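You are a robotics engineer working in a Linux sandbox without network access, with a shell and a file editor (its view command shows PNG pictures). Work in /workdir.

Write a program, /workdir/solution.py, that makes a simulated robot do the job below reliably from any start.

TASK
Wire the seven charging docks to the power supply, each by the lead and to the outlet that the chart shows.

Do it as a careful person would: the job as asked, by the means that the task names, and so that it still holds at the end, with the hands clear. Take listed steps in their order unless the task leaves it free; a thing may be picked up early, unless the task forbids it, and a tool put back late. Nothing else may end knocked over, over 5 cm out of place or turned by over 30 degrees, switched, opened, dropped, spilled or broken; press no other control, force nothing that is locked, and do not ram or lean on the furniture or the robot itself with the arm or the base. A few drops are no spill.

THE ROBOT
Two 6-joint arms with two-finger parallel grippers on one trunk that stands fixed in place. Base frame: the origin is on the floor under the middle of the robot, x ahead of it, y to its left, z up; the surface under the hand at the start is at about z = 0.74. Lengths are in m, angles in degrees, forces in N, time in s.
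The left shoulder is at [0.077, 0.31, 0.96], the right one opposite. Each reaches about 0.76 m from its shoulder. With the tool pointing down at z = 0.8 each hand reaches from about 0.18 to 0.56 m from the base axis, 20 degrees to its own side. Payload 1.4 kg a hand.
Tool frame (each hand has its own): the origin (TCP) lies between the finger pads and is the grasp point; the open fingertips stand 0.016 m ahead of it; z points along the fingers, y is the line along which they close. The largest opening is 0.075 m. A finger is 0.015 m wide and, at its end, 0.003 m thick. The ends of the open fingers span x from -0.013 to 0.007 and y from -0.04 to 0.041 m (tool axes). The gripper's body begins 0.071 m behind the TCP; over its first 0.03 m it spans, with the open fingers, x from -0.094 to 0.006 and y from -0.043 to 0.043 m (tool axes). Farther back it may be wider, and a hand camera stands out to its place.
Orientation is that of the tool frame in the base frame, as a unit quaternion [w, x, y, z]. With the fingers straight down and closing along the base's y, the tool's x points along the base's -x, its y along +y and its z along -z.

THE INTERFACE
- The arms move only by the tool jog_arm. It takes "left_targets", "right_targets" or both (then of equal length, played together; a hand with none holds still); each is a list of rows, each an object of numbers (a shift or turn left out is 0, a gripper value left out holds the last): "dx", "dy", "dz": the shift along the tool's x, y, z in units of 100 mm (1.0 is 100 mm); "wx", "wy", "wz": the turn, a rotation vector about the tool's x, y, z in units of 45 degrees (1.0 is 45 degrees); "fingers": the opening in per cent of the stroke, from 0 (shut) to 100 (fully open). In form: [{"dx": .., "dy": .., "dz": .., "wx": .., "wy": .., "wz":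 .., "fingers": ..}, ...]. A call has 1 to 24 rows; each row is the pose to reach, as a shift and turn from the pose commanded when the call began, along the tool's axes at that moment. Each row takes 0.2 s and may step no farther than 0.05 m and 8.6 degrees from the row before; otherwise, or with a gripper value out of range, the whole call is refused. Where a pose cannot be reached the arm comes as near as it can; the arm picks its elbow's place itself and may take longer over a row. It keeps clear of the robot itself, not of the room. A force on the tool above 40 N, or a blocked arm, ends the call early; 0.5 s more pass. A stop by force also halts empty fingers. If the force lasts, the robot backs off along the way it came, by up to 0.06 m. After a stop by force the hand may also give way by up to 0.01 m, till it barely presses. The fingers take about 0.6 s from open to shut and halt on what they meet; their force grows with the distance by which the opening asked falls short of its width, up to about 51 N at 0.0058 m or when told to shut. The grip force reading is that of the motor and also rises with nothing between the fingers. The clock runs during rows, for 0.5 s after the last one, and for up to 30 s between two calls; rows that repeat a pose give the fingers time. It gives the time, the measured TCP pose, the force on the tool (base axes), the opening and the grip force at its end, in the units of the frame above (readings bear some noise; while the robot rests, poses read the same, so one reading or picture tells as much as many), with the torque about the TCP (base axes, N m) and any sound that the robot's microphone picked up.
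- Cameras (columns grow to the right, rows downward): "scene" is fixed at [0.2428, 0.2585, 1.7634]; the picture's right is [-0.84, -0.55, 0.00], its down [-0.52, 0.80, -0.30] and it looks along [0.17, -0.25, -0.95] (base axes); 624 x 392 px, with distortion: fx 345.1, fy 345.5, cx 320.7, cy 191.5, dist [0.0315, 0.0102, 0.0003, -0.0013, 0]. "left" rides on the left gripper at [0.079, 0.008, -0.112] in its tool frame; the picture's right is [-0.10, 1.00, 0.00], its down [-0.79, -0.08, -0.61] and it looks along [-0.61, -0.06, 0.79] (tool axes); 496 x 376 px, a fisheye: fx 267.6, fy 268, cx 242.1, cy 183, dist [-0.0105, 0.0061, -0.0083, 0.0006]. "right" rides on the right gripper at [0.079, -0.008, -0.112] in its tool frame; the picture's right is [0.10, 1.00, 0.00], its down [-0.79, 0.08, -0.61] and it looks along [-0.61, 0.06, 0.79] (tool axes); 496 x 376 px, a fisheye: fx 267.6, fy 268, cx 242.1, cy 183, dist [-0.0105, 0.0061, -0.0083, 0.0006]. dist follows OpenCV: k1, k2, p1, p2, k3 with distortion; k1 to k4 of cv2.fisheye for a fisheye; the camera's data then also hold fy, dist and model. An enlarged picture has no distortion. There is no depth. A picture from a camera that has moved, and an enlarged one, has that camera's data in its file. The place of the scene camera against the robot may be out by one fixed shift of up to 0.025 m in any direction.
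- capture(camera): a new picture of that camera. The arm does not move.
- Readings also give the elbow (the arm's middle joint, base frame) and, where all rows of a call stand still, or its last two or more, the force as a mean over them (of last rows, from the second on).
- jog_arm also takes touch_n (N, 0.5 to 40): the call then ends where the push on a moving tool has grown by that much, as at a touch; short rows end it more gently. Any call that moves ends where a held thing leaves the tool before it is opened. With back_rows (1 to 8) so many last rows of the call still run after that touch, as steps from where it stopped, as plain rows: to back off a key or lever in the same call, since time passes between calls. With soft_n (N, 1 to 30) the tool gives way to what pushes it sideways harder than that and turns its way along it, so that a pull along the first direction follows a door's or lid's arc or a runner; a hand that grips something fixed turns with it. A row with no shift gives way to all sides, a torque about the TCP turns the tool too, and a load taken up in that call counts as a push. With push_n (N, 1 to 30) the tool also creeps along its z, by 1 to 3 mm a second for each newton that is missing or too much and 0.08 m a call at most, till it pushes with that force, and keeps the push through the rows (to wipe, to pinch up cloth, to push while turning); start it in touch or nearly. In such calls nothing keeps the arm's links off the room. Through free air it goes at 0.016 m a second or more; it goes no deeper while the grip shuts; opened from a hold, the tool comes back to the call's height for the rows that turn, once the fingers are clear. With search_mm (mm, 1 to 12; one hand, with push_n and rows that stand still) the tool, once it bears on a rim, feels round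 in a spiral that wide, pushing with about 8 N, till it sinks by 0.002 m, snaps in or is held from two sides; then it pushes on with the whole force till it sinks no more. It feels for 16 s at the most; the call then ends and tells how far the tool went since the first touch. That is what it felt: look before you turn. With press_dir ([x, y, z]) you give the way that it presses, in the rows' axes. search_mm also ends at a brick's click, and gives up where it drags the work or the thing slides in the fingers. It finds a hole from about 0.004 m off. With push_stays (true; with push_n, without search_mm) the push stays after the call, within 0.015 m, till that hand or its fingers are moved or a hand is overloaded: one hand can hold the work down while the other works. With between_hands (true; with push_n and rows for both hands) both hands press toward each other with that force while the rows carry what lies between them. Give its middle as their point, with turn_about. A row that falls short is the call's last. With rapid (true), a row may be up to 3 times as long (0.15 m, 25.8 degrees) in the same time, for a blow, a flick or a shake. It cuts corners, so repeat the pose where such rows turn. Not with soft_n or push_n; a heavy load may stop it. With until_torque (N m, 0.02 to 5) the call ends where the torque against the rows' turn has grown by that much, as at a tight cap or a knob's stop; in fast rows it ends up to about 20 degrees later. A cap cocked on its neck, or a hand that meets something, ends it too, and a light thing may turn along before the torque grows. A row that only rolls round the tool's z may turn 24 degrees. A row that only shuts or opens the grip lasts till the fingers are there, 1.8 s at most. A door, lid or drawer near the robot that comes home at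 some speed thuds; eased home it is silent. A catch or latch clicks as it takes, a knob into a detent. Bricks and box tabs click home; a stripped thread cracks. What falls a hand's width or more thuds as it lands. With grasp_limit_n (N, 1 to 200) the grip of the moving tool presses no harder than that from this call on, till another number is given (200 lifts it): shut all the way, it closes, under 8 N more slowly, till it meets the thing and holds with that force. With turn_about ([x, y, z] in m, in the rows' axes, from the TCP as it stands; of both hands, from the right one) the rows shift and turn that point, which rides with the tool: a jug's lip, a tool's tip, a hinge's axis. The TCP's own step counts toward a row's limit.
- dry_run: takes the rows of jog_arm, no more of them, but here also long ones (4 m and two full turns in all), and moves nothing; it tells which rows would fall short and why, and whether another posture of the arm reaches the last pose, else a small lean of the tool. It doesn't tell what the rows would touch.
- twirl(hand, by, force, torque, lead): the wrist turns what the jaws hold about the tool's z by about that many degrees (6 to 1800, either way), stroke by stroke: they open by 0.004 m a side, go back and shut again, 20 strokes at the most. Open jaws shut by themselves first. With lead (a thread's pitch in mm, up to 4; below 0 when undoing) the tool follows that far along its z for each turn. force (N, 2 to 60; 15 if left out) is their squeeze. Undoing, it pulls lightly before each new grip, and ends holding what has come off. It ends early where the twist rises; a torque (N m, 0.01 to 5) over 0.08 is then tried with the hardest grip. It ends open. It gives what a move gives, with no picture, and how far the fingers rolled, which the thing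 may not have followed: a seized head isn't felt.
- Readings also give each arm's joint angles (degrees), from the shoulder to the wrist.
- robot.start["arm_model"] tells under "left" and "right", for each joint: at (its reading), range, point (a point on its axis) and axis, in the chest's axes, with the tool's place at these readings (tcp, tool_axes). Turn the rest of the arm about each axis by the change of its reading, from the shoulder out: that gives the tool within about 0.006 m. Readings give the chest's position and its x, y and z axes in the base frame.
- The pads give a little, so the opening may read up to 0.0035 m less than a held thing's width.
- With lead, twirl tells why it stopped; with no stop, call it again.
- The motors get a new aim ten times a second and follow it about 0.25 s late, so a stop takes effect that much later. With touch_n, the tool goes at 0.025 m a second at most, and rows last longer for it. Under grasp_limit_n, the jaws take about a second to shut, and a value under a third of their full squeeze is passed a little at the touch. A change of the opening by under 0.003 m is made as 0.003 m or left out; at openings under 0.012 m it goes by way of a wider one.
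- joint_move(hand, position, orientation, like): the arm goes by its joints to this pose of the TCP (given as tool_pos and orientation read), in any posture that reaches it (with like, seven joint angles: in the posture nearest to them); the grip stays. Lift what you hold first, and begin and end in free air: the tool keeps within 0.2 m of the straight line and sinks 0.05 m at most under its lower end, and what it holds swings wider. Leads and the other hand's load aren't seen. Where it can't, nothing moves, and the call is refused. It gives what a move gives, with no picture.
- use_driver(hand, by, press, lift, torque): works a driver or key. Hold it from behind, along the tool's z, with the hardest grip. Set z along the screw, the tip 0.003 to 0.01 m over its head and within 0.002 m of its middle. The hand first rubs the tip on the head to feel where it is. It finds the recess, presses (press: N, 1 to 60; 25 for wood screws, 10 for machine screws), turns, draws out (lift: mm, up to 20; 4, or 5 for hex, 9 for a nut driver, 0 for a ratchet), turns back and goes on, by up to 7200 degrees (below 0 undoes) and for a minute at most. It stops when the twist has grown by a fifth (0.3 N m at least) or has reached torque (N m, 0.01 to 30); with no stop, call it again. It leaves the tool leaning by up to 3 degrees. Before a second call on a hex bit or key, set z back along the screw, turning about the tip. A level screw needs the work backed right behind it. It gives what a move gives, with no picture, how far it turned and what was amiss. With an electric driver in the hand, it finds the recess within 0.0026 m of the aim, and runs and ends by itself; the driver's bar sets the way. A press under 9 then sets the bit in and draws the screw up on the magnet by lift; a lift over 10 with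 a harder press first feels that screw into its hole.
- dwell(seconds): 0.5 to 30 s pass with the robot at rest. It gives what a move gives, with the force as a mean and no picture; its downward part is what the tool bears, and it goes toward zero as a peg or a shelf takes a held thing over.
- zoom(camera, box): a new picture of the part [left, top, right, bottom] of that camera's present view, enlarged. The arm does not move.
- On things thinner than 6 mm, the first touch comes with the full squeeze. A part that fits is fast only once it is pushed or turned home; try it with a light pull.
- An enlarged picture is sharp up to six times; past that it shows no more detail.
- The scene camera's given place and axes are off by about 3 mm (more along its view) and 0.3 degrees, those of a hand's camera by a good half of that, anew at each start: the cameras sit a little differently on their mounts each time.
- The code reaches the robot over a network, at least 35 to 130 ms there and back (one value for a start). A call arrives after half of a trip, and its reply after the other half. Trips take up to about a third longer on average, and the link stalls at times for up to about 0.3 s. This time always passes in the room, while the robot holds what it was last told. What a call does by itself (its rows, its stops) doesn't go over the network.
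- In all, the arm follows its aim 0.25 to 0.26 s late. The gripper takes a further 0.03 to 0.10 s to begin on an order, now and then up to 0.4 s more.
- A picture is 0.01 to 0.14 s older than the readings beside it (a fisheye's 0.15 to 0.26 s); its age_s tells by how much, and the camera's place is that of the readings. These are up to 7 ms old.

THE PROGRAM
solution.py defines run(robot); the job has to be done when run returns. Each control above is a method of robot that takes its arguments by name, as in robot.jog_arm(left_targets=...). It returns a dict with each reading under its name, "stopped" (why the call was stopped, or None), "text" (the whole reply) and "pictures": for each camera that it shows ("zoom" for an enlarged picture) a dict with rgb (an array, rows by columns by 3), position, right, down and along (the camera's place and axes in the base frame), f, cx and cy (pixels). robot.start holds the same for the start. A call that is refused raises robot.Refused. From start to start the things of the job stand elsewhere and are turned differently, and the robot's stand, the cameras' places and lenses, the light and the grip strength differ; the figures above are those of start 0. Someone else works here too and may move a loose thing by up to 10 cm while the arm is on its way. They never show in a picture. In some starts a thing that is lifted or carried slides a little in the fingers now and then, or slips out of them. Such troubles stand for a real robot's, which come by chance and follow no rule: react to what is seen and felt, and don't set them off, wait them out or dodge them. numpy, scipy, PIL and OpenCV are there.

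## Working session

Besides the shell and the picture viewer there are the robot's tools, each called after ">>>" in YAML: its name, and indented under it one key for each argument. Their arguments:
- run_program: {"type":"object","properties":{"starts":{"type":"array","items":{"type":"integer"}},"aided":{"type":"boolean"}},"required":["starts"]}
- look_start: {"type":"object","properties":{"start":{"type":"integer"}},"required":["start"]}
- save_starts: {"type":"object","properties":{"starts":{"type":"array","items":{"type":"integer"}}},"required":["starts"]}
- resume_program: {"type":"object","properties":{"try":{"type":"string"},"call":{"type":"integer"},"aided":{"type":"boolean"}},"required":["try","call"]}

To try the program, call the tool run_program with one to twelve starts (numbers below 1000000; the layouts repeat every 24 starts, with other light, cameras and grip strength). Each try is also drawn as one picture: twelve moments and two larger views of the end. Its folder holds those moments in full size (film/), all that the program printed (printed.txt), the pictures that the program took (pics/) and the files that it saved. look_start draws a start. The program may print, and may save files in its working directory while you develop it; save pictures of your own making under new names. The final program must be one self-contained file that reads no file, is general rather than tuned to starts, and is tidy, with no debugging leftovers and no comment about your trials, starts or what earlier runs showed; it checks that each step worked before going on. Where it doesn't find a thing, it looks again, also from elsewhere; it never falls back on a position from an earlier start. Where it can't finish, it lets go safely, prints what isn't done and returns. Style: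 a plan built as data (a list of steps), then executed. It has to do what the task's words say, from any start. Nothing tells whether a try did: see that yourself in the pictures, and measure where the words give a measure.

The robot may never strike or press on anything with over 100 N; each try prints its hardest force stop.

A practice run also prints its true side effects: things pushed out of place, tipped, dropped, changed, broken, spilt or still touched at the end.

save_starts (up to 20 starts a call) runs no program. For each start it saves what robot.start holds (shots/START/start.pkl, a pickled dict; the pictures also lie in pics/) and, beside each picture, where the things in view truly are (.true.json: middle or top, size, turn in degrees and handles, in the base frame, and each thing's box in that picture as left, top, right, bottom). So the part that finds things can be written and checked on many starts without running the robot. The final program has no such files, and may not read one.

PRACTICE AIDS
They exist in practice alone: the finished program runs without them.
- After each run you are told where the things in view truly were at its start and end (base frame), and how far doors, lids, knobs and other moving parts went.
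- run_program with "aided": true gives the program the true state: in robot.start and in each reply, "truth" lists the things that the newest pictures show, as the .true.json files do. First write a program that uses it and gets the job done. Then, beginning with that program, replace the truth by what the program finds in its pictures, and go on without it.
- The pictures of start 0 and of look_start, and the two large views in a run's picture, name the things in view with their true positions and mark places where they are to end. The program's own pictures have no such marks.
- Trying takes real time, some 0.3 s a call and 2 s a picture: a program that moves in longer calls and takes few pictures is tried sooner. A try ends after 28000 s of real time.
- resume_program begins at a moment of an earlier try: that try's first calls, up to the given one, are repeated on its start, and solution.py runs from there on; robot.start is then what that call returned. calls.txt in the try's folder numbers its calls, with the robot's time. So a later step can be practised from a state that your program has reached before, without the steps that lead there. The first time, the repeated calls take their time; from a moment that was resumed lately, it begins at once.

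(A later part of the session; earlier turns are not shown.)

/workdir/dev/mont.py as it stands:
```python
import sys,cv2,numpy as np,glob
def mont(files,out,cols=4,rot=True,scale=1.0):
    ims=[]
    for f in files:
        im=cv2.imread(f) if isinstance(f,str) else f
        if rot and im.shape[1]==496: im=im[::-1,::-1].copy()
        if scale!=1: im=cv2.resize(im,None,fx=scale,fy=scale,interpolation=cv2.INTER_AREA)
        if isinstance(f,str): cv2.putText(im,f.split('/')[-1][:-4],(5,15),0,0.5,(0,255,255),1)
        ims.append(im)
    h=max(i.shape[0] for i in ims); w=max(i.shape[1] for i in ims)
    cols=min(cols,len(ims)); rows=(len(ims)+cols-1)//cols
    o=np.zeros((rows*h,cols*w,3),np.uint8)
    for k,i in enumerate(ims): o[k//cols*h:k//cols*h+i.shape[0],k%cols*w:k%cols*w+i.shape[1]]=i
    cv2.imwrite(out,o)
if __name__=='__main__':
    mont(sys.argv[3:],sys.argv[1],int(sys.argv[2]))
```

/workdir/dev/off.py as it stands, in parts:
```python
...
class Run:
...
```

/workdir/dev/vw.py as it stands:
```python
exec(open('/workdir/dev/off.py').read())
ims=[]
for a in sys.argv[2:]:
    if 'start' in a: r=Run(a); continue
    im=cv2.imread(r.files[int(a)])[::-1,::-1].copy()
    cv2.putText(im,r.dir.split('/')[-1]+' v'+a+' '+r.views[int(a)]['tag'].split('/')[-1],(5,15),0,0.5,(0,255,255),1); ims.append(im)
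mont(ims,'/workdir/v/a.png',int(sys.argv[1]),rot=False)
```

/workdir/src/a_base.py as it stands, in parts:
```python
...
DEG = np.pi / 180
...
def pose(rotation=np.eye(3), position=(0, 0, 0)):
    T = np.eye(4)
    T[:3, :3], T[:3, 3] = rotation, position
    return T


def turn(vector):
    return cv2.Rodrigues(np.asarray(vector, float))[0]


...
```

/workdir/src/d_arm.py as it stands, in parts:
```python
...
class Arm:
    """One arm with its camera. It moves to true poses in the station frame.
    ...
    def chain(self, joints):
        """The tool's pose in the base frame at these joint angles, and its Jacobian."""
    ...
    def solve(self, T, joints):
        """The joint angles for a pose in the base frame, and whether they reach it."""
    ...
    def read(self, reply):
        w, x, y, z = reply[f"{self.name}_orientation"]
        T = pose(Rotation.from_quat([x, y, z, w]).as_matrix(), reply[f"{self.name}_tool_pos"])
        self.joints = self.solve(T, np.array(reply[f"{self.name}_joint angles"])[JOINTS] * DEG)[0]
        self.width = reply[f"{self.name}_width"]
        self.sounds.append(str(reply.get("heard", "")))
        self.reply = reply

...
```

```bash
cd /workdir; cat > dev/t14.py <<'E'
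exec(open('/workdir/dev/off.py').read())
r=Run('012_start0')
last=None
for k,(n,a,rep,t) in enumerate(r.calls):
    if n=='jog_arm' and 'right_targets' in a and 540<k<1260:
        p=np.array(rep['left_tool_pos']); j=np.array(rep['left_joint angles'])
        if last is None or np.abs(p-last).max()>0.0007 or rep['stopped']:
            print(k,p*1000,j,(rep['stopped'] or '')[:50])
            last=p
print(r.calls[205][2]['text'])
print(r.calls[217][2]['text'])
print(r.calls[216][2]['text'])
E
python3 dev/t14.py
```

```text
544 [ 313.9  363.9 1008.3] [-11.9   2.1   0.   95.3  76.8  90.9 -10. ] 
562 [ 314.5  364.5 1009.1] [-12.    2.2   0.   95.   76.9  91.  -10. ] 
586 [ 315.3  365.2 1009.9] [-12.    2.3   0.   94.7  76.9  91.  -10.1] 
610 [ 316.5  365.4 1010.4] [-12.    2.4   0.   94.5  76.9  91.  -10.1] stopped in row 4 (right hand): the arm was blocked
630 [ 316.5  365.2 1010.3] [-12.    2.4   0.   94.5  76.9  91.  -10.1] stopped in row 4 (right hand): the arm was blocked
708 [ 316.6  365.1 1010.4] [-12.    2.5   0.   94.5  77.   91.  -10.1] stopped in row 4 (right hand): the arm was blocked
844 [ 316.6  365.1 1010.3] [-12.    2.5   0.   94.5  77.   91.  -10. ] stopped in row 2 (right hand): the held thing left
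910 [ 316.6  365.1 1010.3] [-12.    2.5   0.   94.5  77.   91.  -10. ] stopped in row 4 (right hand): the arm was blocked
989 [ 316.6  365.  1010.3] [-11.9   2.5   0.   94.5  77.   91.  -10. ] stopped in row 4 (right hand): the arm was blocked
1007 [ 316.6  365.  1010.3] [-11.9   2.5   0.   94.5  77.   91.  -10. ] stopped in row 4 (right hand): the arm was blocked
1087 [ 316.5  365.  1010.2] [-11.9   2.5   0.   94.5  77.   91.  -10. ] stopped in row 4 (right hand): the arm was blocked
1103 [ 316.5  364.9 1010.1] [-11.9   2.5   0.   94.5  77.   91.  -10. ] stopped in row 4 (right hand): the arm was blocked
1143 [ 314.4  362.2 1008.7] [-11.6   1.5   0.   95.9  76.1  90.8  -9.7] 
1163 [ 315.6  364.  1009.7] [-11.9   1.5   0.   95.5  76.1  90.7 -10.4] 
1181 [ 316.5  364.9 1010.3] [-12.1   1.6   0.   95.3  76.1  90.7 -10.4] 
1187 [ 313.6  360.7 1009.5] [-11.8   1.    0.   96.   76.2  89.8 -10.3] 
1205 [ 314.3  361.  1010.5] [-11.9   1.1   0.   95.8  76.2  89.7 -10.3] 
1236 [ 315.3  361.6 1011.1] [-12.    1.3   0.   95.4  76.3  89.7 -10.4] 
time_s: 192.0
left_tool_pos: [0.4705, 0.0878, 0.7849]
left_orientation: [0.289, -0.024, 0.957, -0.018]
left_wrist_force: [-1.1, -0.7, 0.1]
left_wrist_torque: [0.1, -0.03, 0.0]
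left_width: 0.0134
left_finger_force: 51.0
left_joint angles: [30.1, 36.8, 0.0, 106.3, 6.5, 105.1, 28.8]
left_elbow: [0.214, 0.2108, 1.1709]
right_tool_pos: [0.3161, -0.3667, 1.0044]
right_orientation: [0.023, -0.001, 1.0, -0.012]
right_wrist_force: [0.0, -1.0, -0.1]
right_wrist_torque: [0.01, -0.01, 0.02]
right_width: 0.075
right_finger_force: 0.0
right_joint angles: [-12.1, 5.3, 0.0, 93.1, 78.7, 90.8, -12.3]
right_elbow: [0.1031, -0.3092, 1.2229]
left joints allow a turn about the tool's z of: [150.0, -90.0]
chest position: [-0.0001, 0.0, 0.9601]
chest axes: [[1.0, 0.0, 0.0001], [0.0, 1.0, 0.0], [-0.0001, 0.0, 1.0]]
stops so far: 1
stopped in row 4 (left hand): the arm was blocked; the commanded pose is now the measured one
time_s: 207.3
left_tool_pos: [0.4776, 0.0891, 0.7858]
left_orientation: [0.302, -0.023, 0.953, -0.026]
left_wrist_force: [0.5, -2.4, 0.1]
left_wrist_torque: [0.01, -0.17, -0.07]
left_width: 0.0134
left_finger_force: 50.6
left_joint angles: [29.5, 36.8, 0.0, 107.0, 3.8, 104.6, 28.0]
left_elbow: [0.2152, 0.2121, 1.1709]
right_tool_pos: [0.316, -0.3667, 1.0043]
right_orientation: [0.023, -0.001, 1.0, -0.011]
right_wrist_force: [-1.1, 0.0, -1.0]
right_wrist_torque: [-0.01, -0.02, 0.02]
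right_width: 0.075
right_finger_force: 0.0
right_joint angles: [-12.1, 5.3, 0.0, 93.2, 78.7, 90.8, -12.3]
right_elbow: [0.1031, -0.3092, 1.2229]
left joints allow a turn about the tool's z of: [150.0, -90.0]
chest position: [-0.0001, 0.0, 0.9601]
chest axes: [[1.0, 0.0, 0.0001], [0.0, 1.0, 0.0], [-0.0001, 0.0, 1.0]]
heard: snap
stops so far: 2
stopped in row 4 (left hand): the arm was blocked (hand on something outside); the commanded pose is now the measured one
time_s: 205.4
left_tool_pos: [0.4736, 0.092, 0.7868]
left_orientation: [0.3, -0.025, 0.953, -0.023]
left_wrist_force: [-16.0, 3.5, -1.7]
left_wrist_torque: [-0.08, 0.26, -0.04]
left_width: 0.0134
left_finger_force: 51.2
left_joint angles: [29.5, 35.9, 0.0, 108.0, 4.0, 104.9, 28.2]
left_elbow: [0.212, 0.2141, 1.1741]
right_tool_pos: [0.316, -0.3667, 1.0044]
right_orientation: [0.023, -0.001, 1.0, -0.011]
right_wrist_force: [0.1, 0.1, -0.1]
right_wrist_torque: [0.01, -0.04, -0.03]
right_width: 0.075
right_finger_force: 0.1
right_joint angles: [-12.1, 5.3, 0.0, 93.2, 78.7, 90.8, -12.3]
right_elbow: [0.1031, -0.3092, 1.2229]
left joints allow a turn about the tool's z of: [150.0, -90.0]
chest position: [-0.0002, 0.0, 0.9601]
chest axes: [[1.0, 0.0, 0.0001], [0.0, 1.0, 0.0], [-0.0001, 0.0, 1.0]]
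stops so far: 1
```

```bash
cd /workdir; cat > dev/t15.py <<'E'
exec(open('/workdir/dev/off.py').read())
r=Run(sys.argv[1]); hand=sys.argv[2]; lo,hi=int(sys.argv[3]),int(sys.argv[4])
st=pickle.load(open('/workdir/shots/%s/start.pkl'%sys.argv[1].split('start')[1],'rb'))
class R: start=st
arm=Arm(R,hand)
for k,(n,a,rep,t) in enumerate(r.calls):
    if hand+'_tool_pos' not in rep: continue
    arm.read(rep)
    if n=='jog_arm' and hand+'_targets' in a:
        row=a[hand+'_targets'][-1]
        arm.command=arm.command@pose(turn(np.array([row['wx'],row['wy'],row['wz']])*45*DEG),np.array([row['dx'],row['dy'],row['dz']])*0.1)
        if rep['stopped']: arm.command=arm.chain(arm.joints)[0]
        if lo<=k<hi:
            q=arm.solve(arm.command,arm.joints)[0]
            print(k,len(a[hand+'_targets']),'lag',(q-arm.joints)/DEG,'pos',(arm.command[:3,3]-arm.chain(arm.joints)[0][:3,3])*1000,'F',rep[hand+'_wrist_force'],(rep['stopped'] or '')[:40], [l for l in rep['text'].split('\n') if ':' not in l][:2])
E
python3 dev/t15.py 012_start0 left 380 545; echo; python3 dev/t15.py 012_start0 left 1120 1330
```

```text
385 10 lag [ 0.18  1.44  0.68 -0.57 -1.    0.01] pos [ -3.88  -2.38 -10.5 ] F [0.0, 1.1, 3.0]  []
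389 5 lag [ 0.29  1.72 -1.23 -0.31 -1.72  0.31] pos [ 1.82 -9.09 -4.48] F [-6.3, 4.4, 0.2]  []
393 8 lag [ 0.87  1.29  0.79 -0.34 -0.8   1.04] pos [-10.55  -2.58 -10.47] F [0.8, 0.3, 3.0]  []
397 5 lag [ 0.86  2.    1.1  -2.06 -1.3   1.21] pos [ -9.84  -4.73 -13.32] F [-1.3, 0.2, 8.8]  []
398 2 lag [ 0.41  0.17  0.01 -1.23 -3.32  0.39] pos [ -2.68 -13.2   -0.52] F [-1.2, -0.7, 3.6]  []
399 2 lag [ 0.21  0.15 -0.05 -0.72 -2.6   0.27] pos [-2.3  -9.36 -0.47] F [-2.3, -1.7, 2.3]  []
400 2 lag [ 0.32  0.05  0.02  1.5  -2.34  0.13] pos [-9.73 -3.99 -3.29] F [-0.3, -2.3, 1.0]  []
401 2 lag [ 0.11  0.03 -0.07  1.81 -2.78  0.2 ] pos [-10.13  -3.85  -3.31] F [-1.0, -1.6, 0.9]  []
402 5 lag [ 0.41  1.06 -0.5   0.59 -0.84 -0.13] pos [-4.33 -2.9  -5.34] F [-3.8, 2.7, 2.0]  []
403 2 lag [ 0.42  1.04 -0.44  0.51 -0.95 -0.1 ] pos [-4.63 -3.2  -5.44] F [-2.9, 2.2, 3.5]  []
404 6 lag [ 0.11 -1.12 -0.81  1.46 -0.96 -0.33] pos [ 0.73 -4.48  7.73] F [-0.8, -0.2, -5.0]  []
413 13 lag [ 0.38  1.52 -0.9   1.35 -1.99 -0.19] pos [ -8.73  -4.27 -10.42] F [-6.6, 5.1, 1.2]  []
418 2 lag [ 0.25  0.17 -0.09 -0.92 -2.17  0.07] pos [-2.15 -9.26 -0.31] F [-2.9, -0.1, -0.3]  []
419 2 lag [ 0.29 -0.04  0.08  1.3  -2.37  0.08] pos [-9.95 -4.02 -2.57] F [-1.0, 0.4, -1.2]  []
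420 2 lag [ 0.23  0.08 -0.2  -0.61 -2.25  0.15] pos [-2.39 -9.2   0.61] F [-0.8, -0.5, -0.4]  []
421 2 lag [ 0.1  -0.08  0.19 -0.23 -2.42  0.01] pos [-4.79 -6.36 -0.67] F [0.9, -2.0, -1.2]  []
422 5 lag [ 0.43  1.5  -0.93  0.19 -0.95  0.06] pos [-3.36 -5.7  -8.28] F [-7.0, 4.8, 1.4]  []
423 2 lag [ 0.39  0.08  0.04  0.04 -2.25  0.13] pos [-6.38 -7.73 -1.6 ] F [-0.7, -0.1, -0.6]  []
424 2 lag [ 0.26  0.   -0.04  1.44 -2.29 -0.05] pos [-9.61 -3.75 -2.41] F [0.2, 0.2, 0.2]  []
425 2 lag [ 0.23  0.01  0.02 -0.93 -2.16  0.09] pos [-2.11 -8.98  0.76] F [-1.3, 1.0, 0.0]  []
426 2 lag [ 0.28  0.   -0.01 -0.77 -2.17  0.05] pos [-2.7  -9.05  0.8 ] F [0.0, -0.6, -0.1]  []
427 5 lag [ 0.26  1.74 -1.21 -0.57 -0.21  0.04] pos [ 2.03 -5.28 -7.48] F [-8.4, 5.0, 1.7]  []
428 2 lag [-0.07  0.58 -2.36 -3.66  2.75  0.17] pos [26.18 -9.83 14.85] F [-10.3, 6.1, 0.2]  []
429 4 lag [ -1.63   0.04  -4.28 -12.75   6.93   0.36] pos [ 75.79 -13.77  53.12] F [-19.9, 7.2, 0.7]  []
430 4 lag [ -3.22  -0.36  -6.49 -21.73  11.16   0.61] pos [120.06 -10.29  99.34] F [-30.4, 8.1, -0.1]  []
431 8 lag [0. 0. 0. 0. 0. 0.] pos [0. 0. 0.] F [2.2, -4.7, -1.1] stopped in row 8 (left hand): the arm wa []
432 10 lag [0. 0. 0. 0. 0. 0.] pos [0. 0. 0.] F [1.1, -4.2, -1.4] stopped in row 10 (left hand): the arm w []
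433 2 lag [ 0.01 -0.01 -0.09 -0.48  0.29 -0.03] pos [ 2.4 -0.9  1.3] F [-1.3, -1.2, -1.0]  []
434 2 lag [ 0.45 -0.08 -0.06 -0.48 -0.84 -0.04] pos [-1.6 -6.7  1.3] F [0.1, -0.9, -0.8]  []
435 8 lag [ 0.78 -1.62 -1.14  1.16 -0.74  0.9 ] pos [ -0.96 -11.16  17.55] F [0.4, 1.1, -4.0]  []
437 2 lag [ 0.31 -0.01 -0.1   0.05 -0.72  0.1 ] pos [-2.29 -4.25  0.2 ] F [-1.5, 1.4, -0.5]  []
438 2 lag [ 0.45 -0.04  0.04 -0.03 -0.28 -0.08] pos [-2.6 -3.8  0. ] F [0.7, -1.3, -1.0]  []
439 2 lag [ 0.45 -0.02 -0.02  0.05 -0.44 -0.04] pos [-2.8 -4.2  0. ] F [0.4, 0.0, 1.2]  []
440 8 lag [ 0.64 -1.6  -0.96  0.79 -0.84  0.66] pos [-1.4  -9.31 16.67] F [-0.2, 0.8, -3.1]  []
441 4 lag [ 0.34 -1.55 -0.59  0.36 -0.41 -0.01] pos [ 0.5  -5.43 14.98] F [-0.9, 1.2, -3.8]  []
442 7 lag [ 0.49 -1.71  1.25  0.28 -2.41  0.01] pos [-12.07  -2.64   5.24] F [4.8, -4.1, 2.5]  []
451 9 lag [ 0.11  1.47  0.89 -1.27 -2.13 -0.99] pos [ -5.38  -4.75 -12.73] F [-0.4, -0.3, 2.2]  []
460 9 lag [ 0.86  1.67  0.69 -1.49 -0.32  0.46] pos [ -6.22  -4.06 -11.29] F [0.2, -0.2, 3.9]  []
464 5 lag [ 0.94  1.62  0.48 -1.19 -0.81  0.65] pos [ -7.2   -5.82 -10.62] F [-0.2, 1.3, 2.5]  []
465 2 lag [ 0.44  0.23 -0.05 -1.15 -2.13  0.15] pos [ -0.27 -10.45  -0.53] F [1.0, -1.7, -0.7]  []
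466 2 lag [ 0.35  0.02 -0.04  0.03 -1.99  0.12] pos [-3.41 -7.45 -0.86] F [1.0, -3.0, -1.6]  []
467 2 lag [ 0.03 -0.05 -0.02  0.05 -2.54 -0.01] pos [-3.22 -6.92 -0.71] F [0.1, -0.8, 0.2]  []
468 2 lag [ 0.16  0.02 -0.04  0.09 -2.26  0.11] pos [-3.39 -6.96 -0.96] F [0.2, -0.9, -1.4]  []
469 5 lag [ 0.91  2.14 -0.98 -0.67 -0.57 -0.13] pos [-1.03 -8.13 -8.68] F [-5.7, 3.7, 4.8]  []
470 2 lag [ 0.97  2.08 -0.94 -0.68 -0.79 -0.03] pos [-1.53 -9.03 -8.58] F [-6.0, 4.6, 4.4]  []
471 6 lag [ 0.31 -1.01 -0.68  0.59 -0.58 -0.47] pos [ 2.97 -5.68  8.24] F [0.0, -2.2, -3.8]  []
480 13 lag [ 0.35  1.57 -1.15  0.29 -2.03 -0.42] pos [-4.29 -7.65 -8.12] F [-6.1, 4.7, 0.9]  []
485 2 lag [ 0.48  0.1   0.06 -1.25 -0.35 -0.11] pos [ 0.23 -6.74  0.56] F [0.8, -0.8, -0.1]  []
486 2 lag [ 0.29 -0.02 -0.01  0.81 -2.23  0.12] pos [-7.75 -5.35 -1.68] F [0.3, 0.0, -0.1]  []
487 2 lag [ 0.28  0.02 -0.   -0.46 -2.4   0.01] pos [-4.18 -8.71 -0.22] F [-0.8, 0.3, 0.1]  []
488 2 lag [ 0.44 -0.02  0.01 -1.5  -2.02 -0.  ] pos [ -1.12 -11.58   1.86] F [-1.3, 0.6, 0.0]  []
489 5 lag [ 1.01  1.47 -1.08  0.1  -0.45 -0.03] pos [-4.45 -9.3  -6.92] F [-5.1, 5.3, 2.2]  []
490 2 lag [ 0.29  0.07  0.09 -1.01 -2.25  0.03] pos [-2.85 -9.45 -0.06] F [0.7, -1.4, 0.0]  []
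491 2 lag [ 0.38 -0.02  0.06  0.68 -2.14  0.04] pos [-7.98 -5.84 -1.69] F [-0.8, -1.0, -1.5]  []
492 2 lag [ 0.34  0.   -0.07  0.08 -2.22 -0.07] pos [-5.46 -7.7  -0.24] F [-1.0, 0.3, 0.1]  []
493 2 lag [ 0.48  0.07 -0.1  -1.37 -1.92  0.03] pos [ -1.13 -11.54   1.82] F [-1.1, -0.2, 0.3]  []
494 5 lag [ 0.95  1.37 -1.28 -0.04 -0.47 -0.06] pos [ -2.45 -10.31  -4.84] F [-6.3, 5.5, 2.2]  []
495 2 lag [ 0.22  0.82 -2.31 -3.93  3.02 -0.11] pos [ 25.28 -11.09  12.74] F [-10.5, 6.1, -0.2]  []
496 4 lag [ -1.37   0.13  -3.83 -13.51   7.08   0.17] pos [ 75.13 -15.27  50.33] F [-21.0, 8.0, 1.8]  []
497 4 lag [ -3.02   0.02  -6.77 -21.58  11.26   0.57] pos [120.17 -11.99  96.25] F [-29.2, 8.5, 2.0]  []
498 8 lag [0. 0. 0. 0. 0. 0.] pos [0. 0. 0.] F [0.2, -2.9, 0.0] stopped in row 8 (left hand): the arm wa []
499 10 lag [0. 0. 0. 0. 0. 0.] pos [0. 0. 0.] F [0.7, -4.2, -0.5] stopped in row 10 (left hand): the arm w []
500 2 lag [-0.1  -0.09  0.   -0.28  0.12  0.05] pos [1.8 0.1 1.2] F [-0.7, -2.7, -0.6]  []
501 2 lag [ 0.53 -0.11  0.08 -0.43 -1.06  0.  ] pos [-3.1 -7.3  0.7] F [2.4, -2.4, 0.3]  []
502 8 lag [ 0.75 -1.6  -1.09  0.98 -1.17  0.52] pos [ -1.26 -11.87  17.3 ] F [-0.6, 1.7, -3.9]  []
508 2 lag [ 0.32 -0.07 -0.12  0.09 -0.84  0.04] pos [-2.45 -4.62  0.69] F [0.9, -0.5, -1.0]  []
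509 2 lag [ 0.32 -0.03  0.06 -0.05 -0.86  0.05] pos [-2.9 -4.4 -0.4] F [1.9, -3.4, 0.5]  []
510 2 lag [ 0.34 -0.06  0.1  -0.12 -0.99 -0.04] pos [-3.1 -4.8 -0.4] F [1.5, -2.8, -0.1]  []
511 8 lag [ 0.69 -1.52 -1.25  1.09 -0.91  0.55] pos [-1.74 -9.79 17.31] F [1.3, 1.5, -4.1]  []
512 4 lag [ 0.24 -0.06 -0.19  0.17 -0.98  0.09] pos [-2.3 -4.4  0.7] F [1.2, -1.3, 0.1]  []
513 8 lag [ 0.46  1.43 -1.9   1.5  -2.47 -0.05] pos [-7.68 -7.81 -1.85] F [-4.2, 7.4, -2.0]  []
517 11 lag [ 0.28  2.08 -1.54  1.03 -1.04  0.23] pos [ -3.56  -4.36 -10.33] F [-9.5, 6.8, -1.3]  []
526 15 lag [ 0.86  1.6   0.69 -0.6  -2.27  0.05] pos [-13.27  -7.22 -16.29] F [0.0, 0.3, 2.8]  []
530 5 lag [ 0.92  1.76  1.06 -0.93 -0.77 -0.36] pos [-12.84  -2.13 -18.35] F [-0.1, 0.2, 6.0]  []
531 2 lag [ 0.44  0.11  0.06  1.76 -2.83  0.24] pos [-12.85  -5.25  -4.87] F [-1.5, 0.4, 1.0]  []
532 2 lag [ 0.41  0.12 -0.15  2.36 -2.9   0.13] pos [-13.65  -4.51  -4.63] F [-1.3, 0.6, 0.7]  []
533 2 lag [ 0.35  0.06 -0.11  2.53 -2.92 -0.04] pos [-14.08  -3.58  -4.53] F [-0.9, 0.2, 0.9]  []
534 2 lag [ 0.4  -0.01  0.11  2.38 -2.75 -0.  ] pos [-14.65  -3.26  -4.65] F [-0.5, -0.7, 0.5]  []
535 5 lag [ 1.21  2.21 -0.57  0.63 -1.43 -0.03] pos [-13.07  -8.21 -16.68] F [-4.2, 3.8, 4.7]  []
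536 2 lag [ 1.19  1.91 -0.47  0.82 -1.44 -0.05] pos [-13.37  -7.81 -15.08] F [-6.9, 5.4, 4.1]  []
537 2 lag [ 0.49  0.1   0.15 -0.21 -0.08  0.16] pos [-2.9 -3.5 -1.3] F [1.6, -3.1, -0.4]  []
538 2 lag [ 0.5   0.07 -0.13  0.11 -0.55  0.06] pos [-3.1 -5.1 -0.3] F [0.3, -2.2, -1.0]  []
539 2 lag [ 0.28  0.04 -0.15  0.59  0.07  0.09] pos [-2.4 -1.  -0.5] F [1.0, -1.9, -0.5]  []
540 8 lag [ 0.86 -1.56 -1.07  1.38 -1.02  0.76] pos [ -2.36 -11.79  16.1 ] F [0.4, 0.8, -4.6]  []
541 5 lag [ 0.22 -1.32 -1.37  1.24 -2.34 -0.39] pos [-1.66 -9.24 15.79] F [-1.1, 0.1, -2.9]  []
543 15 lag [-0.17  2.76 -1.77  0.86 -0.09 -1.82] pos [ 4.98  3.   -4.43] F [-5.0, -2.5, -3.4]  []

1136 12 lag [ 0.16  1.   -0.26 -0.59 -1.29 -0.33] pos [ 0.06 -5.48 -4.  ] F [-4.8, 4.2, -2.6]  []
1142 11 lag [-0.48  3.35 -2.19  1.47  0.05 -2.58] pos [ 4.06  5.22 -4.91] F [-5.0, -2.2, -4.7]  []
1153 8 lag [-0.11  0.69  0.7  -0.75 -0.6  -1.04] pos [-1.02 -0.29 -6.2 ] F [4.5, 0.1, 1.7]  []
1162 8 lag [-0.29  3.41 -2.18  1.56  0.14 -2.24] pos [ 3.86  4.37 -5.25] F [-5.6, -1.5, -3.8]  []
1182 11 lag [-0.27  0.8  -0.46 -0.44 -1.52 -1.02] pos [ 1.   -3.94 -1.33] F [-4.1, 4.1, -2.0]  []
1186 11 lag [-0.31  3.66 -2.44  1.56 -0.83 -2.39] pos [ 5.61  2.05 -5.3 ] F [-5.4, -2.3, -4.1]  []
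1259 19 lag [ 0.82 -1.15  4.29 -1.34 -1.36 -0.1 ] pos [-13.99   0.7  -10.35] F [-5.9, 11.0, -2.9]  []
1263 9 lag [ 0.4  -5.39 12.33 -5.88 -2.85 -0.94] pos [-13.58  -1.01  -7.54] F [-1.9, 1.1, 1.2]  []
1272 11 lag [  2.05 -14.99  49.96 -46.67   3.56   0.04] pos [  0.51 -17.88 -73.64] F [0.4, -2.0, -1.6]  []
1276 14 lag [  2.52 -13.68  51.57 -50.5    4.45  -1.52] pos [ -0.77 -17.81 -89.54] F [1.4, -1.6, -1.7]  []
1277 4 lag [-0.02  0.54 -0.65 -4.02 -2.37  0.06] pos [  5.31 -18.27   2.18] F [-1.7, 0.4, -1.6]  []
1278 2 lag [ 0.06  2.32 -2.87 -2.49 -2.25 -0.04] pos [  3.62 -16.63  -4.59] F [2.5, -2.7, 0.3]  []
1279 2 lag [ 0.06  0.27 -1.39 -4.01 -2.42  0.1 ] pos [  6.13 -20.98   9.17] F [3.9, -7.0, -1.8]  []
1280 2 lag [-0.    1.09 -2.23 -3.64 -2.74  0.23] pos [  5.89 -21.26   5.36] F [1.7, -4.5, -0.5]  []
1281 5 lag [  1.02   6.41 -10.84   0.28  -2.12   0.23] pos [  1.98 -30.81  -6.28] F [6.5, -10.3, 2.7]  []
1282 2 lag [  1.07   7.14 -11.25   1.37  -2.01   0.22] pos [ -1.12 -26.91 -11.79] F [2.1, -2.4, 0.9]  []
1283 2 lag [ 0.49  2.71 -5.95  0.11 -1.86  0.04] pos [  3.4 -21.5   3.8] F [6.8, -10.9, -1.8]  []
1284 2 lag [ 0.5   2.1  -4.89 -0.94 -1.55  0.11] pos [  5.8 -22.9   3.8] F [6.5, -11.3, -1.8]  []
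1285 2 lag [ 0.47  2.24 -5.12 -0.82 -1.72  0.1 ] pos [  5.8 -23.2   3.6] F [3.0, -6.2, -2.1]  []
1286 8 lag [ 0.96  0.41 -2.93 -0.99 -3.01  0.55] pos [ -4.13 -24.06   8.26] F [0.7, 1.1, -4.5]  []
1287 5 lag [ 0.22  2.3   0.33 -3.87 -2.04 -0.81] pos [  1.94 -14.32 -21.85] F [-4.8, 7.5, -1.2]  []
1288 19 lag [-0.44  2.05  7.42 -7.74 -4.61 -1.11] pos [ 11.63  -8.3  -41.95] F [-5.2, -1.6, -4.0]  []
1299 21 lag [ 0.65  4.91 -5.59 -0.88 -2.13 -0.27] pos [ -0.78 -19.89 -16.47] F [-7.8, 10.3, -1.5]  []
1308 9 lag [ 0.95  4.64 -2.52 -3.65 -1.94  1.49] pos [ -3.8  -22.39 -23.94] F [0.7, -0.6, 3.5]  []
1317 7 lag [ 0.46  5.16 -5.07 -3.24 -3.02  2.08] pos [  3.6  -30.26 -15.33] F [-4.4, 6.1, 1.3]  []
1318 2 lag [ 0.48  1.71 -2.94 -3.81 -3.03  0.77] pos [  4.82 -30.28   6.79] F [5.1, -8.3, -1.5]  []
1319 2 lag [ 0.44  1.54 -2.37 -3.87 -3.18  0.72] pos [  3.62 -28.3    5.53] F [5.4, -7.8, -2.6]  []
1320 2 lag [ 0.38  1.44 -1.97 -4.22 -3.22  0.67] pos [  3.79 -27.38   5.05] F [4.4, -7.7, -1.3]  []
1321 2 lag [ 0.43  1.44 -1.77 -4.41 -3.19  0.74] pos [  3.43 -27.24   4.54] F [5.9, -7.6, -1.3]  []
1322 5 lag [ 1.16  5.29 -5.42 -2.17 -1.81  0.85] pos [ -0.2  -28.76 -16.31] F [-4.5, 8.5, 1.7]  []
1323 2 lag [ 1.19  5.04 -5.36 -1.97 -1.8   0.87] pos [ -0.6  -28.66 -14.61] F [-5.2, 7.2, 2.2]  []
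1324 2 lag [ 0.34  1.6  -2.5  -1.8  -1.78  0.4 ] pos [  3.5 -19.    1.1] F [5.4, -6.6, -2.5]  []
1325 2 lag [ 0.25  1.77 -2.58 -1.43 -1.71  0.25] pos [  3.9 -17.3  -0.9] F [5.4, -7.2, -2.8]  []
1326 2 lag [ 0.26  1.81 -2.65 -1.71 -1.9   0.35] pos [  4.2 -18.9  -0.7] F [4.1, -6.8, -1.4]  []
1327 8 lag [ 0.71  0.54 -2.14 -3.1  -2.06  1.33] pos [  3.98 -27.29   9.01] F [0.4, -0.1, -3.2]  []
1328 5 lag [ 0.11 -0.34  0.12 -4.4  -2.13 -0.36] pos [  5.84 -18.73   4.75] F [-1.5, 0.5, -3.4]  []
1329 18 lag [-0.37  2.09  7.59 -7.9  -4.6  -1.34] pos [ 11.48  -8.42 -42.91] F [-4.3, -1.4, -4.1]  []
```

```bash
cd /workdir; cat > dev/t14.py <<'E'
exec(open('/workdir/dev/off.py').read())
import collections,re
r=Run('012_start0')
for k in (1259,1263,1272,1276,1277):
    print(k,r.calls[k][2]['text'].replace('\n',' | ')[:1200]); print()
keys=collections.Counter()
for nm in ('012_start0','012_start6','012_start16','012_start21'):
  r=Run(nm)
  for c in r.calls:
    for l in c[2]['text'].split('\n'):
        keys[re.sub(r'[-\d.]+','#',l)[:170]]+=1
for k,v in keys.items(): print(v,k)
E
python3 dev/t14.py
```

```text
1259 time_s: 1249.4 | left_tool_pos: [0.3472, -0.1267, 0.9272] | left_orientation: [0.163, -0.022, 0.986, -0.035] | left_wrist_force: [-5.9, 11.0, -2.9] | left_wrist_torque: [-0.05, -0.02, -0.08] | left_width: 0.075 | left_finger_force: 0.0 | left_joint angles: [56.4, 54.0, 0.0, 37.2, 75.2, 103.6, 57.3] | left_elbow: [0.189, 0.1049, 1.1149] | right_tool_pos: [0.309, -0.3647, 1.0056] | right_orientation: [0.036, -0.001, 0.999, -0.011] | right_wrist_force: [0.9, 1.3, -4.1] | right_wrist_torque: [-0.03, -0.09, -0.09] | right_width: 0.0216 | right_finger_force: 0.1 | right_joint angles: [-12.3, 2.3, 0.0, 95.8, 77.5, 90.3, -12.3] | right_elbow: [0.0901, -0.3061, 1.2241] | left joints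 allow a turn about the tool's z of: [20.0, -60.0] | chest position: [-0.0001, 0.0, 0.9601] | chest axes: [[1.0, 0.0, 0.0], [0.0, 1.0, 0.0], [0.0, 0.0, 1.0]] | stops so far: 16

1263 time_s: 1253.6 | left_tool_pos: [0.3989, -0.1457, 0.8736] | left_orientation: [0.177, 0.263, 0.946, -0.065] | left_wrist_force: [-1.9, 1.1, 1.2] | left_wrist_torque: [0.02, 0.02, 0.08] | left_width: 0.075 | left_finger_force: 0.0 | left_joint angles: [53.1, 70.9, 0.0, 17.5, 70.8, 96.4, 20.8] | left_elbow: [0.2218, 0.0849, 1.046] | right_tool_pos: [0.3093, -0.365, 1.006] | right_orientation: [0.037, -0.001, 0.999, -0.011] | right_wrist_force: [-0.7, 0.2, -2.1] | right_wrist_torque: [0.03, -0.07, -0.06] | right_width: 0.0216 | right_finger_force: 0.0 | right_joint angles: [-12.3, 2.3, 0.0, 95.7, 77.5, 90.3, -12.4] | right_elbow: [0.0901, -0.3061, 1.2241] | left joints allow a turn about the tool's z of: [0.0, -100.0] | chest position: [-0.0001, 0.0, 0.9601] | chest axes: [[1.0, 0.0, 0.0], [0.0, 1.0, 0.0], [0.0, 0.0, 1.0]] | stops so far: 16

1272 time_s: 1260.3 | left_tool_pos: [0.4022, -0.1475, 0.8675] | left_orientation: [0.181, 0.268, 0.944, -0.063] | left_wrist_force: [0.4, -2.0, -1.6] | left_wrist_torque: [-0.01, 0.13, -0.01] | left_width: 0.0221 | left_finger_force: 0.0 | left_joint angles: [53.0, 73.1, 0.0, 14.4, 71.3, 96.6, 20.1] | left_elbow: [0.2241, 0.0821, 1.037] | left hand out of reach, approached as far as the arm can: row 1 (row 1: the arm can't take that pose from this posture; short by 0.012 m and 2.0 degrees) | right_tool_pos: [0.3097, -0.3654, 1.0067] | right_orientation: [0.039, 0.0, 0.999, -0.011] | right_wrist_force: [-0.5, 0.4, -2.8] | right_wrist_torque: [0.02, 0.01, -0.08] | right_width: 0.0216 | right_finger_force: 0.0 | right_joint angles: [-12.4, 2.2, 0.0, 95.6, 77.5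, 90.3, -12.4] | right_elbow: [0.0901, -0.3061, 1.2241] | left joints allow a turn about the tool's z of: [0.0, -100.0] | chest position: [-0.0001, 0.0, 0.9601] | chest axes: [[1.0, 0.0, 0.0], [0.0, 1.0, 0.0], [0.0, 0.0, 1.0]] | stops so far: 16

1276 time_s: 1262.8 | left_tool_pos: [0.4015, -0.1463, 0.8652] | left_orientation: [0.178, 0.268, 0.945, -0.062] | left_wrist_force: [1.4, -1.6, -1.7] | left_wrist_torque: [0.01, 0.11, 0.01] | left_width: 0.0221 | left_finger_force: 0.1 | left_joint angles: [53.0, 73.1, 0.0, 14.9, 71.3, 96.6, 20.1] | left_elbow: [0.2241, 0.0821, 1.037] | left hand out of reach, approached as far as the arm can: row 1 (row 1: the arm can't take that pose from this posture; short by 0.037 m and 5.0 degrees) | right_tool_pos: [0.3099, -0.3654, 1.0069] | right_orientation: [0.039, 0.0, 0.999, -0.011] | right_wrist_force: [0.1, 0.9, -2.6] | right_wrist_torque: [0.04, -0.05, -0.06] | right_width: 0.0216 | right_finger_force: 0.0 | right_joint angles: [-12.4, 2.2, 0.0, 95.6, 77.5, 90.3, -12.4] | right_elbow: [0.0901, -0.3061, 1.2241] | left joints allow a turn about the tool's z of: [0.0, -100.0] | chest position: [-0.0001, 0.0, 0.9601] | chest axes: [[1.0, 0.0, 0.0], [0.0, 1.0, 0.0], [0.0, 0.0, 1.0]] | stops so far: 16

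1277 time_s: 1263.6 | left_tool_pos: [0.4022, -0.1469, 0.8674] | left_orientation: [0.181, 0.268, 0.944, -0.063] | left_wrist_force: [-1.7, 0.4, -1.6] | left_wrist_torque: [-0.1, -0.02, 0.02] | left_width: 0.0221 | left_finger_force: 0.1 | left_joint angles: [53.0, 71.6, 0.0, 17.6, 69.7, 96.6, 20.1] | left_elbow: [0.2229, 0.0839, 1.043] | left hand out of reach, approached as far as the arm can: row 1 (row 1: the arm can't take that pose from this posture; short by 0.031 m and 3.0 degrees) | right_tool_pos: [0.3099, -0.3654, 1.0069] | right_orientation: [0.039, 0.0, 0.999, -0.011] | right_wrist_force: [0.9, 1.2, -2.5] | right_wrist_torque: [-0.02, -0.06, -0.03] | right_width: 0.0216 | right_finger_force: 0.0 | right_joint angles: [-12.4, 2.2, 0.0, 95.6, 77.5, 90.3, -12.4] | right_elbow: [0.0901, -0.3061, 1.2241] | left joints allow a turn about the tool's z of: [0.0, -100.0] | chest position: [-0.0001, 0.0, 0.9601] | chest axes: [[1.0, 0.0, 0.0], [0.0, 1.0, 0.0], [0.0, 0.0, 1.0]] | stops so far: 16

3628 time_s: #
3628 left_tool_pos: [#, #, #]
3628 left_orientation: [#, #, #, #]
3628 left_wrist_force: [#, #, #]
3628 left_wrist_torque: [#, #, #]
3628 left_width: #
3628 left_finger_force: #
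3628 left_joint angles: [#, #, #, #, #, #, #]
3628 left_elbow: [#, #, #]
3628 right_tool_pos: [#, #, #]
3628 right_orientation: [#, #, #, #]
3628 right_wrist_force: [#, #, #]
3628 right_wrist_torque: [#, #, #]
3628 right_width: #
3628 right_finger_force: #
3628 right_joint angles: [#, #, #, #, #, #, #]
3628 right_elbow: [#, #, #]
1373 right joints allow a turn about the tool's z of: [#, #]
3628 chest position: [#, #, #]
3628 chest axes: [[#, #, #], [#, #, #], [#, #, #]]
528 left joints allow a turn about the tool's z of: [#, #]
1870 # times; it has an f, cx and cy of its own
1930 left_mean force: [#, #, #]
1930 right_mean force: [#, #, #]
58 taken
2527 stops so far: #
9 stopped in row # (left hand): the arm was blocked; the commanded pose is now the measured one
35 heard: snap
3 stopped in row # (left hand): the arm was blocked (hand on something outside); the commanded pose is now the measured one
44 stopped in row # (right hand): the arm was blocked; the commanded pose is now the measured one
2 stopped in row # (right hand): the arm was blocked (hand on something outside); the commanded pose is now the measured one
1 stopped in row # (right hand): the held thing left the tool; the commanded pose is now the measured one
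3 left hand out of reach, approached as far as the arm can: row # (row #: the arm can't take that pose from this posture; short by # m and # degrees)
4 right hand out of reach, approached as far as the arm can: row # (row #: the arm would meet the robot's body; short by # m and # degrees)
2 right hand out of reach, approached as far as the arm can: row # (row #: joint # at its end (# is at the shoulder); short by # m and # degrees)
492 stops so far: #, the hardest at # N
1 stopped (right hand): the force on the tool passed its limit at # N (the readings are from after the stop); the commanded pose is now the measured one
1 right hand out of reach, approached as far as the arm can: row # (row #: the arm can't take that pose from this posture; short by # m and # degrees)
1 heard: pop
```

```bash
cd /workdir; python3 - <<'E'
import cv2,glob,numpy as np
fs=sorted(glob.glob('runs/012_start0/film/*.png'))
print(cv2.imread(fs[0]).shape)
E
python3 dev/vw.py 3 012_start0 8 19 43 75 94 117
```

```text
(400, 640, 3)
```

View /workdir/v/a.png

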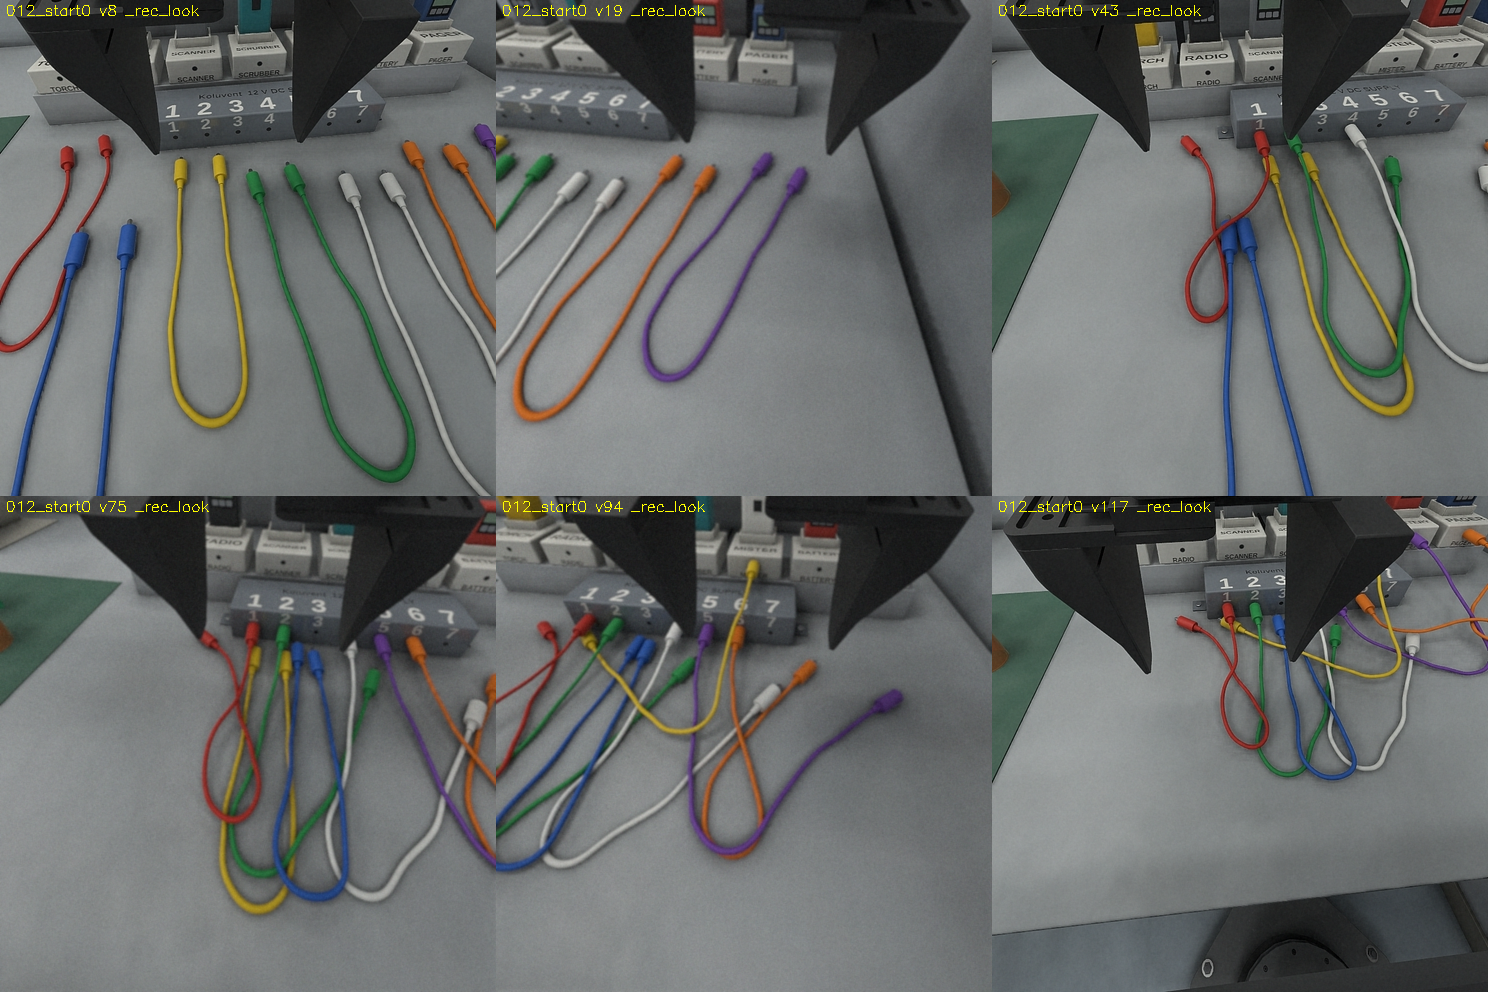

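View /workdir/runs/012_start0/film.png

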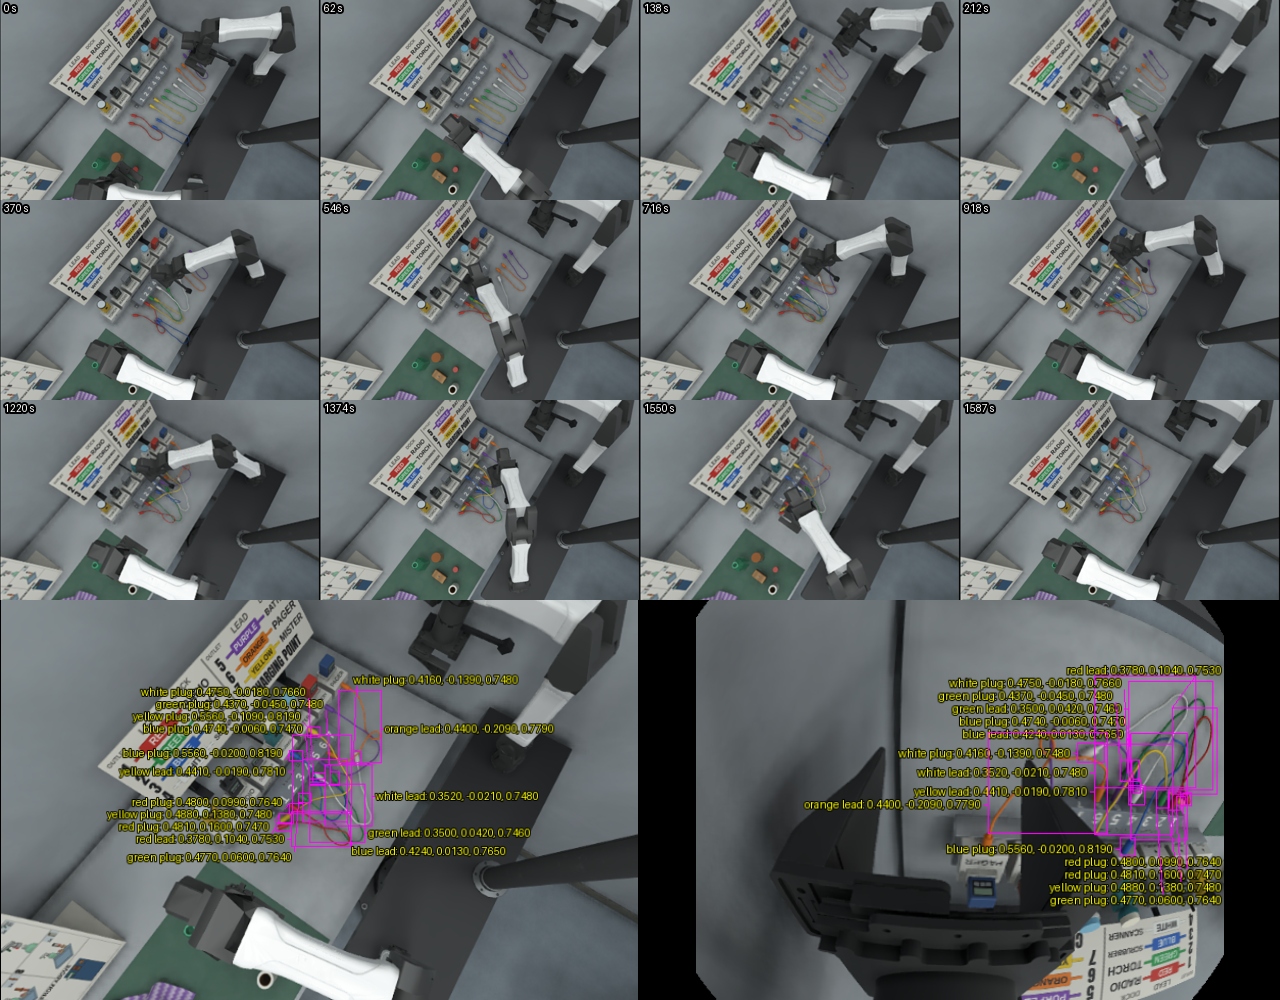

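```bash
cd /workdir; cat > dev/t14.py <<'E'
exec(open('/workdir/dev/off.py').read())
for nm in ('012_start0','012_start6','012_start16','012_start21'):
  r=Run(nm)
  print(nm,[(k,c[2]['heard']) for k,c in enumerate(r.calls) if c[2].get('heard')])
E
python3 dev/t14.py; ls shots/0 shots/0/pics; python3 - <<'E'
import json,glob
for s in range(24):
    T={}
    for f in glob.glob(f'/workdir/shots/{s}/pics/*.true.json'):
        d=json.load(open(f))
        if s==0 and 'scene' in f: print(str(d)[:1500])
E
```

```text
012_start0 [(217, 'snap'), (273, 'snap'), (370, 'snap'), (630, 'snap'), (708, 'snap'), (910, 'snap'), (1007, 'snap'), (1103, 'snap'), (1244, 'snap')]
012_start6 [(218, 'snap'), (286, 'snap'), (347, 'snap'), (436, 'snap'), (513, 'snap'), (585, 'snap'), (701, 'snap'), (823, 'snap'), (910, 'snap')]
012_start16 [(190, 'snap'), (269, 'snap'), (332, 'snap'), (413, 'snap'), (491, 'snap'), (592, 'snap'), (667, 'snap'), (897, 'snap'), (1750, 'snap')]
012_start21 [(240, 'snap'), (306, 'snap'), (488, 'snap'), (646, 'snap'), (725, 'snap'), (780, 'pop'), (854, 'snap'), (934, 'snap'), (1134, 'snap')]
shots/0:
pics
start.pkl

shots/0/pics:
000_left.json
000_left.png
000_left.true.json
000_right.json
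000_right.png
000_right.true.json
000_scene.json
000_scene.png
000_scene.true.json
{'time_s': 0.0, 'things': [{'name': 'red lead', 'centre': [0.388, 0.211, 0.743], 'corners': [[0.308, 0.203, 0.742], [0.487, 0.189, 0.747], [0.471, 0.232, 0.747], [0.314, 0.232, 0.742]], 'top_z': 0.747, 'box': [265, 228, 317, 276]}, {'name': 'red plug', 'centre': [0.491, 0.24, 0.747], 'size': [0.015, 0.015, 0.048], 'yaw': 111.0, 'tilt': 90, 'foot_top_z': [0.74, 0.755], 'box': [249, 239, 265, 245]}, {'name': 'red plug', 'centre': [0.508, 0.196, 0.747], 'size': [0.015, 0.015, 0.048], 'yaw': 111.0, 'tilt': 90, 'foot_top_z': [0.74, 0.755], 'box': [254, 223, 269, 230]}, {'name': 'blue lead', 'centre': [0.257, 0.156, 0.743], 'corners': [[0.177, 0.166, 0.742], [0.182, 0.129, 0.742], [0.351, 0.139, 0.747], [0.348, 0.185, 0.747]], 'top_z': 0.747, 'box': [309, 240, 370, 283]}, {'name': 'blue plug', 'centre': [0.37, 0.186, 0.747], 'size': [0.015, 0.015, 0.048], 'yaw': 94.0, 'tilt': 90, 'foot_top_z': [0.74, 0.755], 'box': [295, 245, 310, 254]}, {'name': 'blue plug', 'centre': [0.373, 0.141, 0.747], 'size': [0.015, 0.015, 0.048], 'yaw': 94.0, 'tilt': 90, 'foot_top_z': [0.74, 0.755], 'box': [303, 231, 317, 240]}, {'name': 'yellow lead', 'centre': [0.337, 0.069, 0.743], 'corners': [[0.264, 0.084, 0.742], [0.262, 0.048, 0.742], [0.43, 0.047, 0.747], [0.43, 0.094, 0.747]], 'top_z': 0.747, 'box': [304, 200, 361, 241]}, {'name': 'yellow plug', 'centre': [0.451, 0.094, 0.747], 'size': [0.015, 0.015, 0.048], 'yaw': 91.0, 'tilt': 90, 'foot_top_z': [0.74, 0.755], 'box': [291, 204, 304, 213]}, {'name
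```

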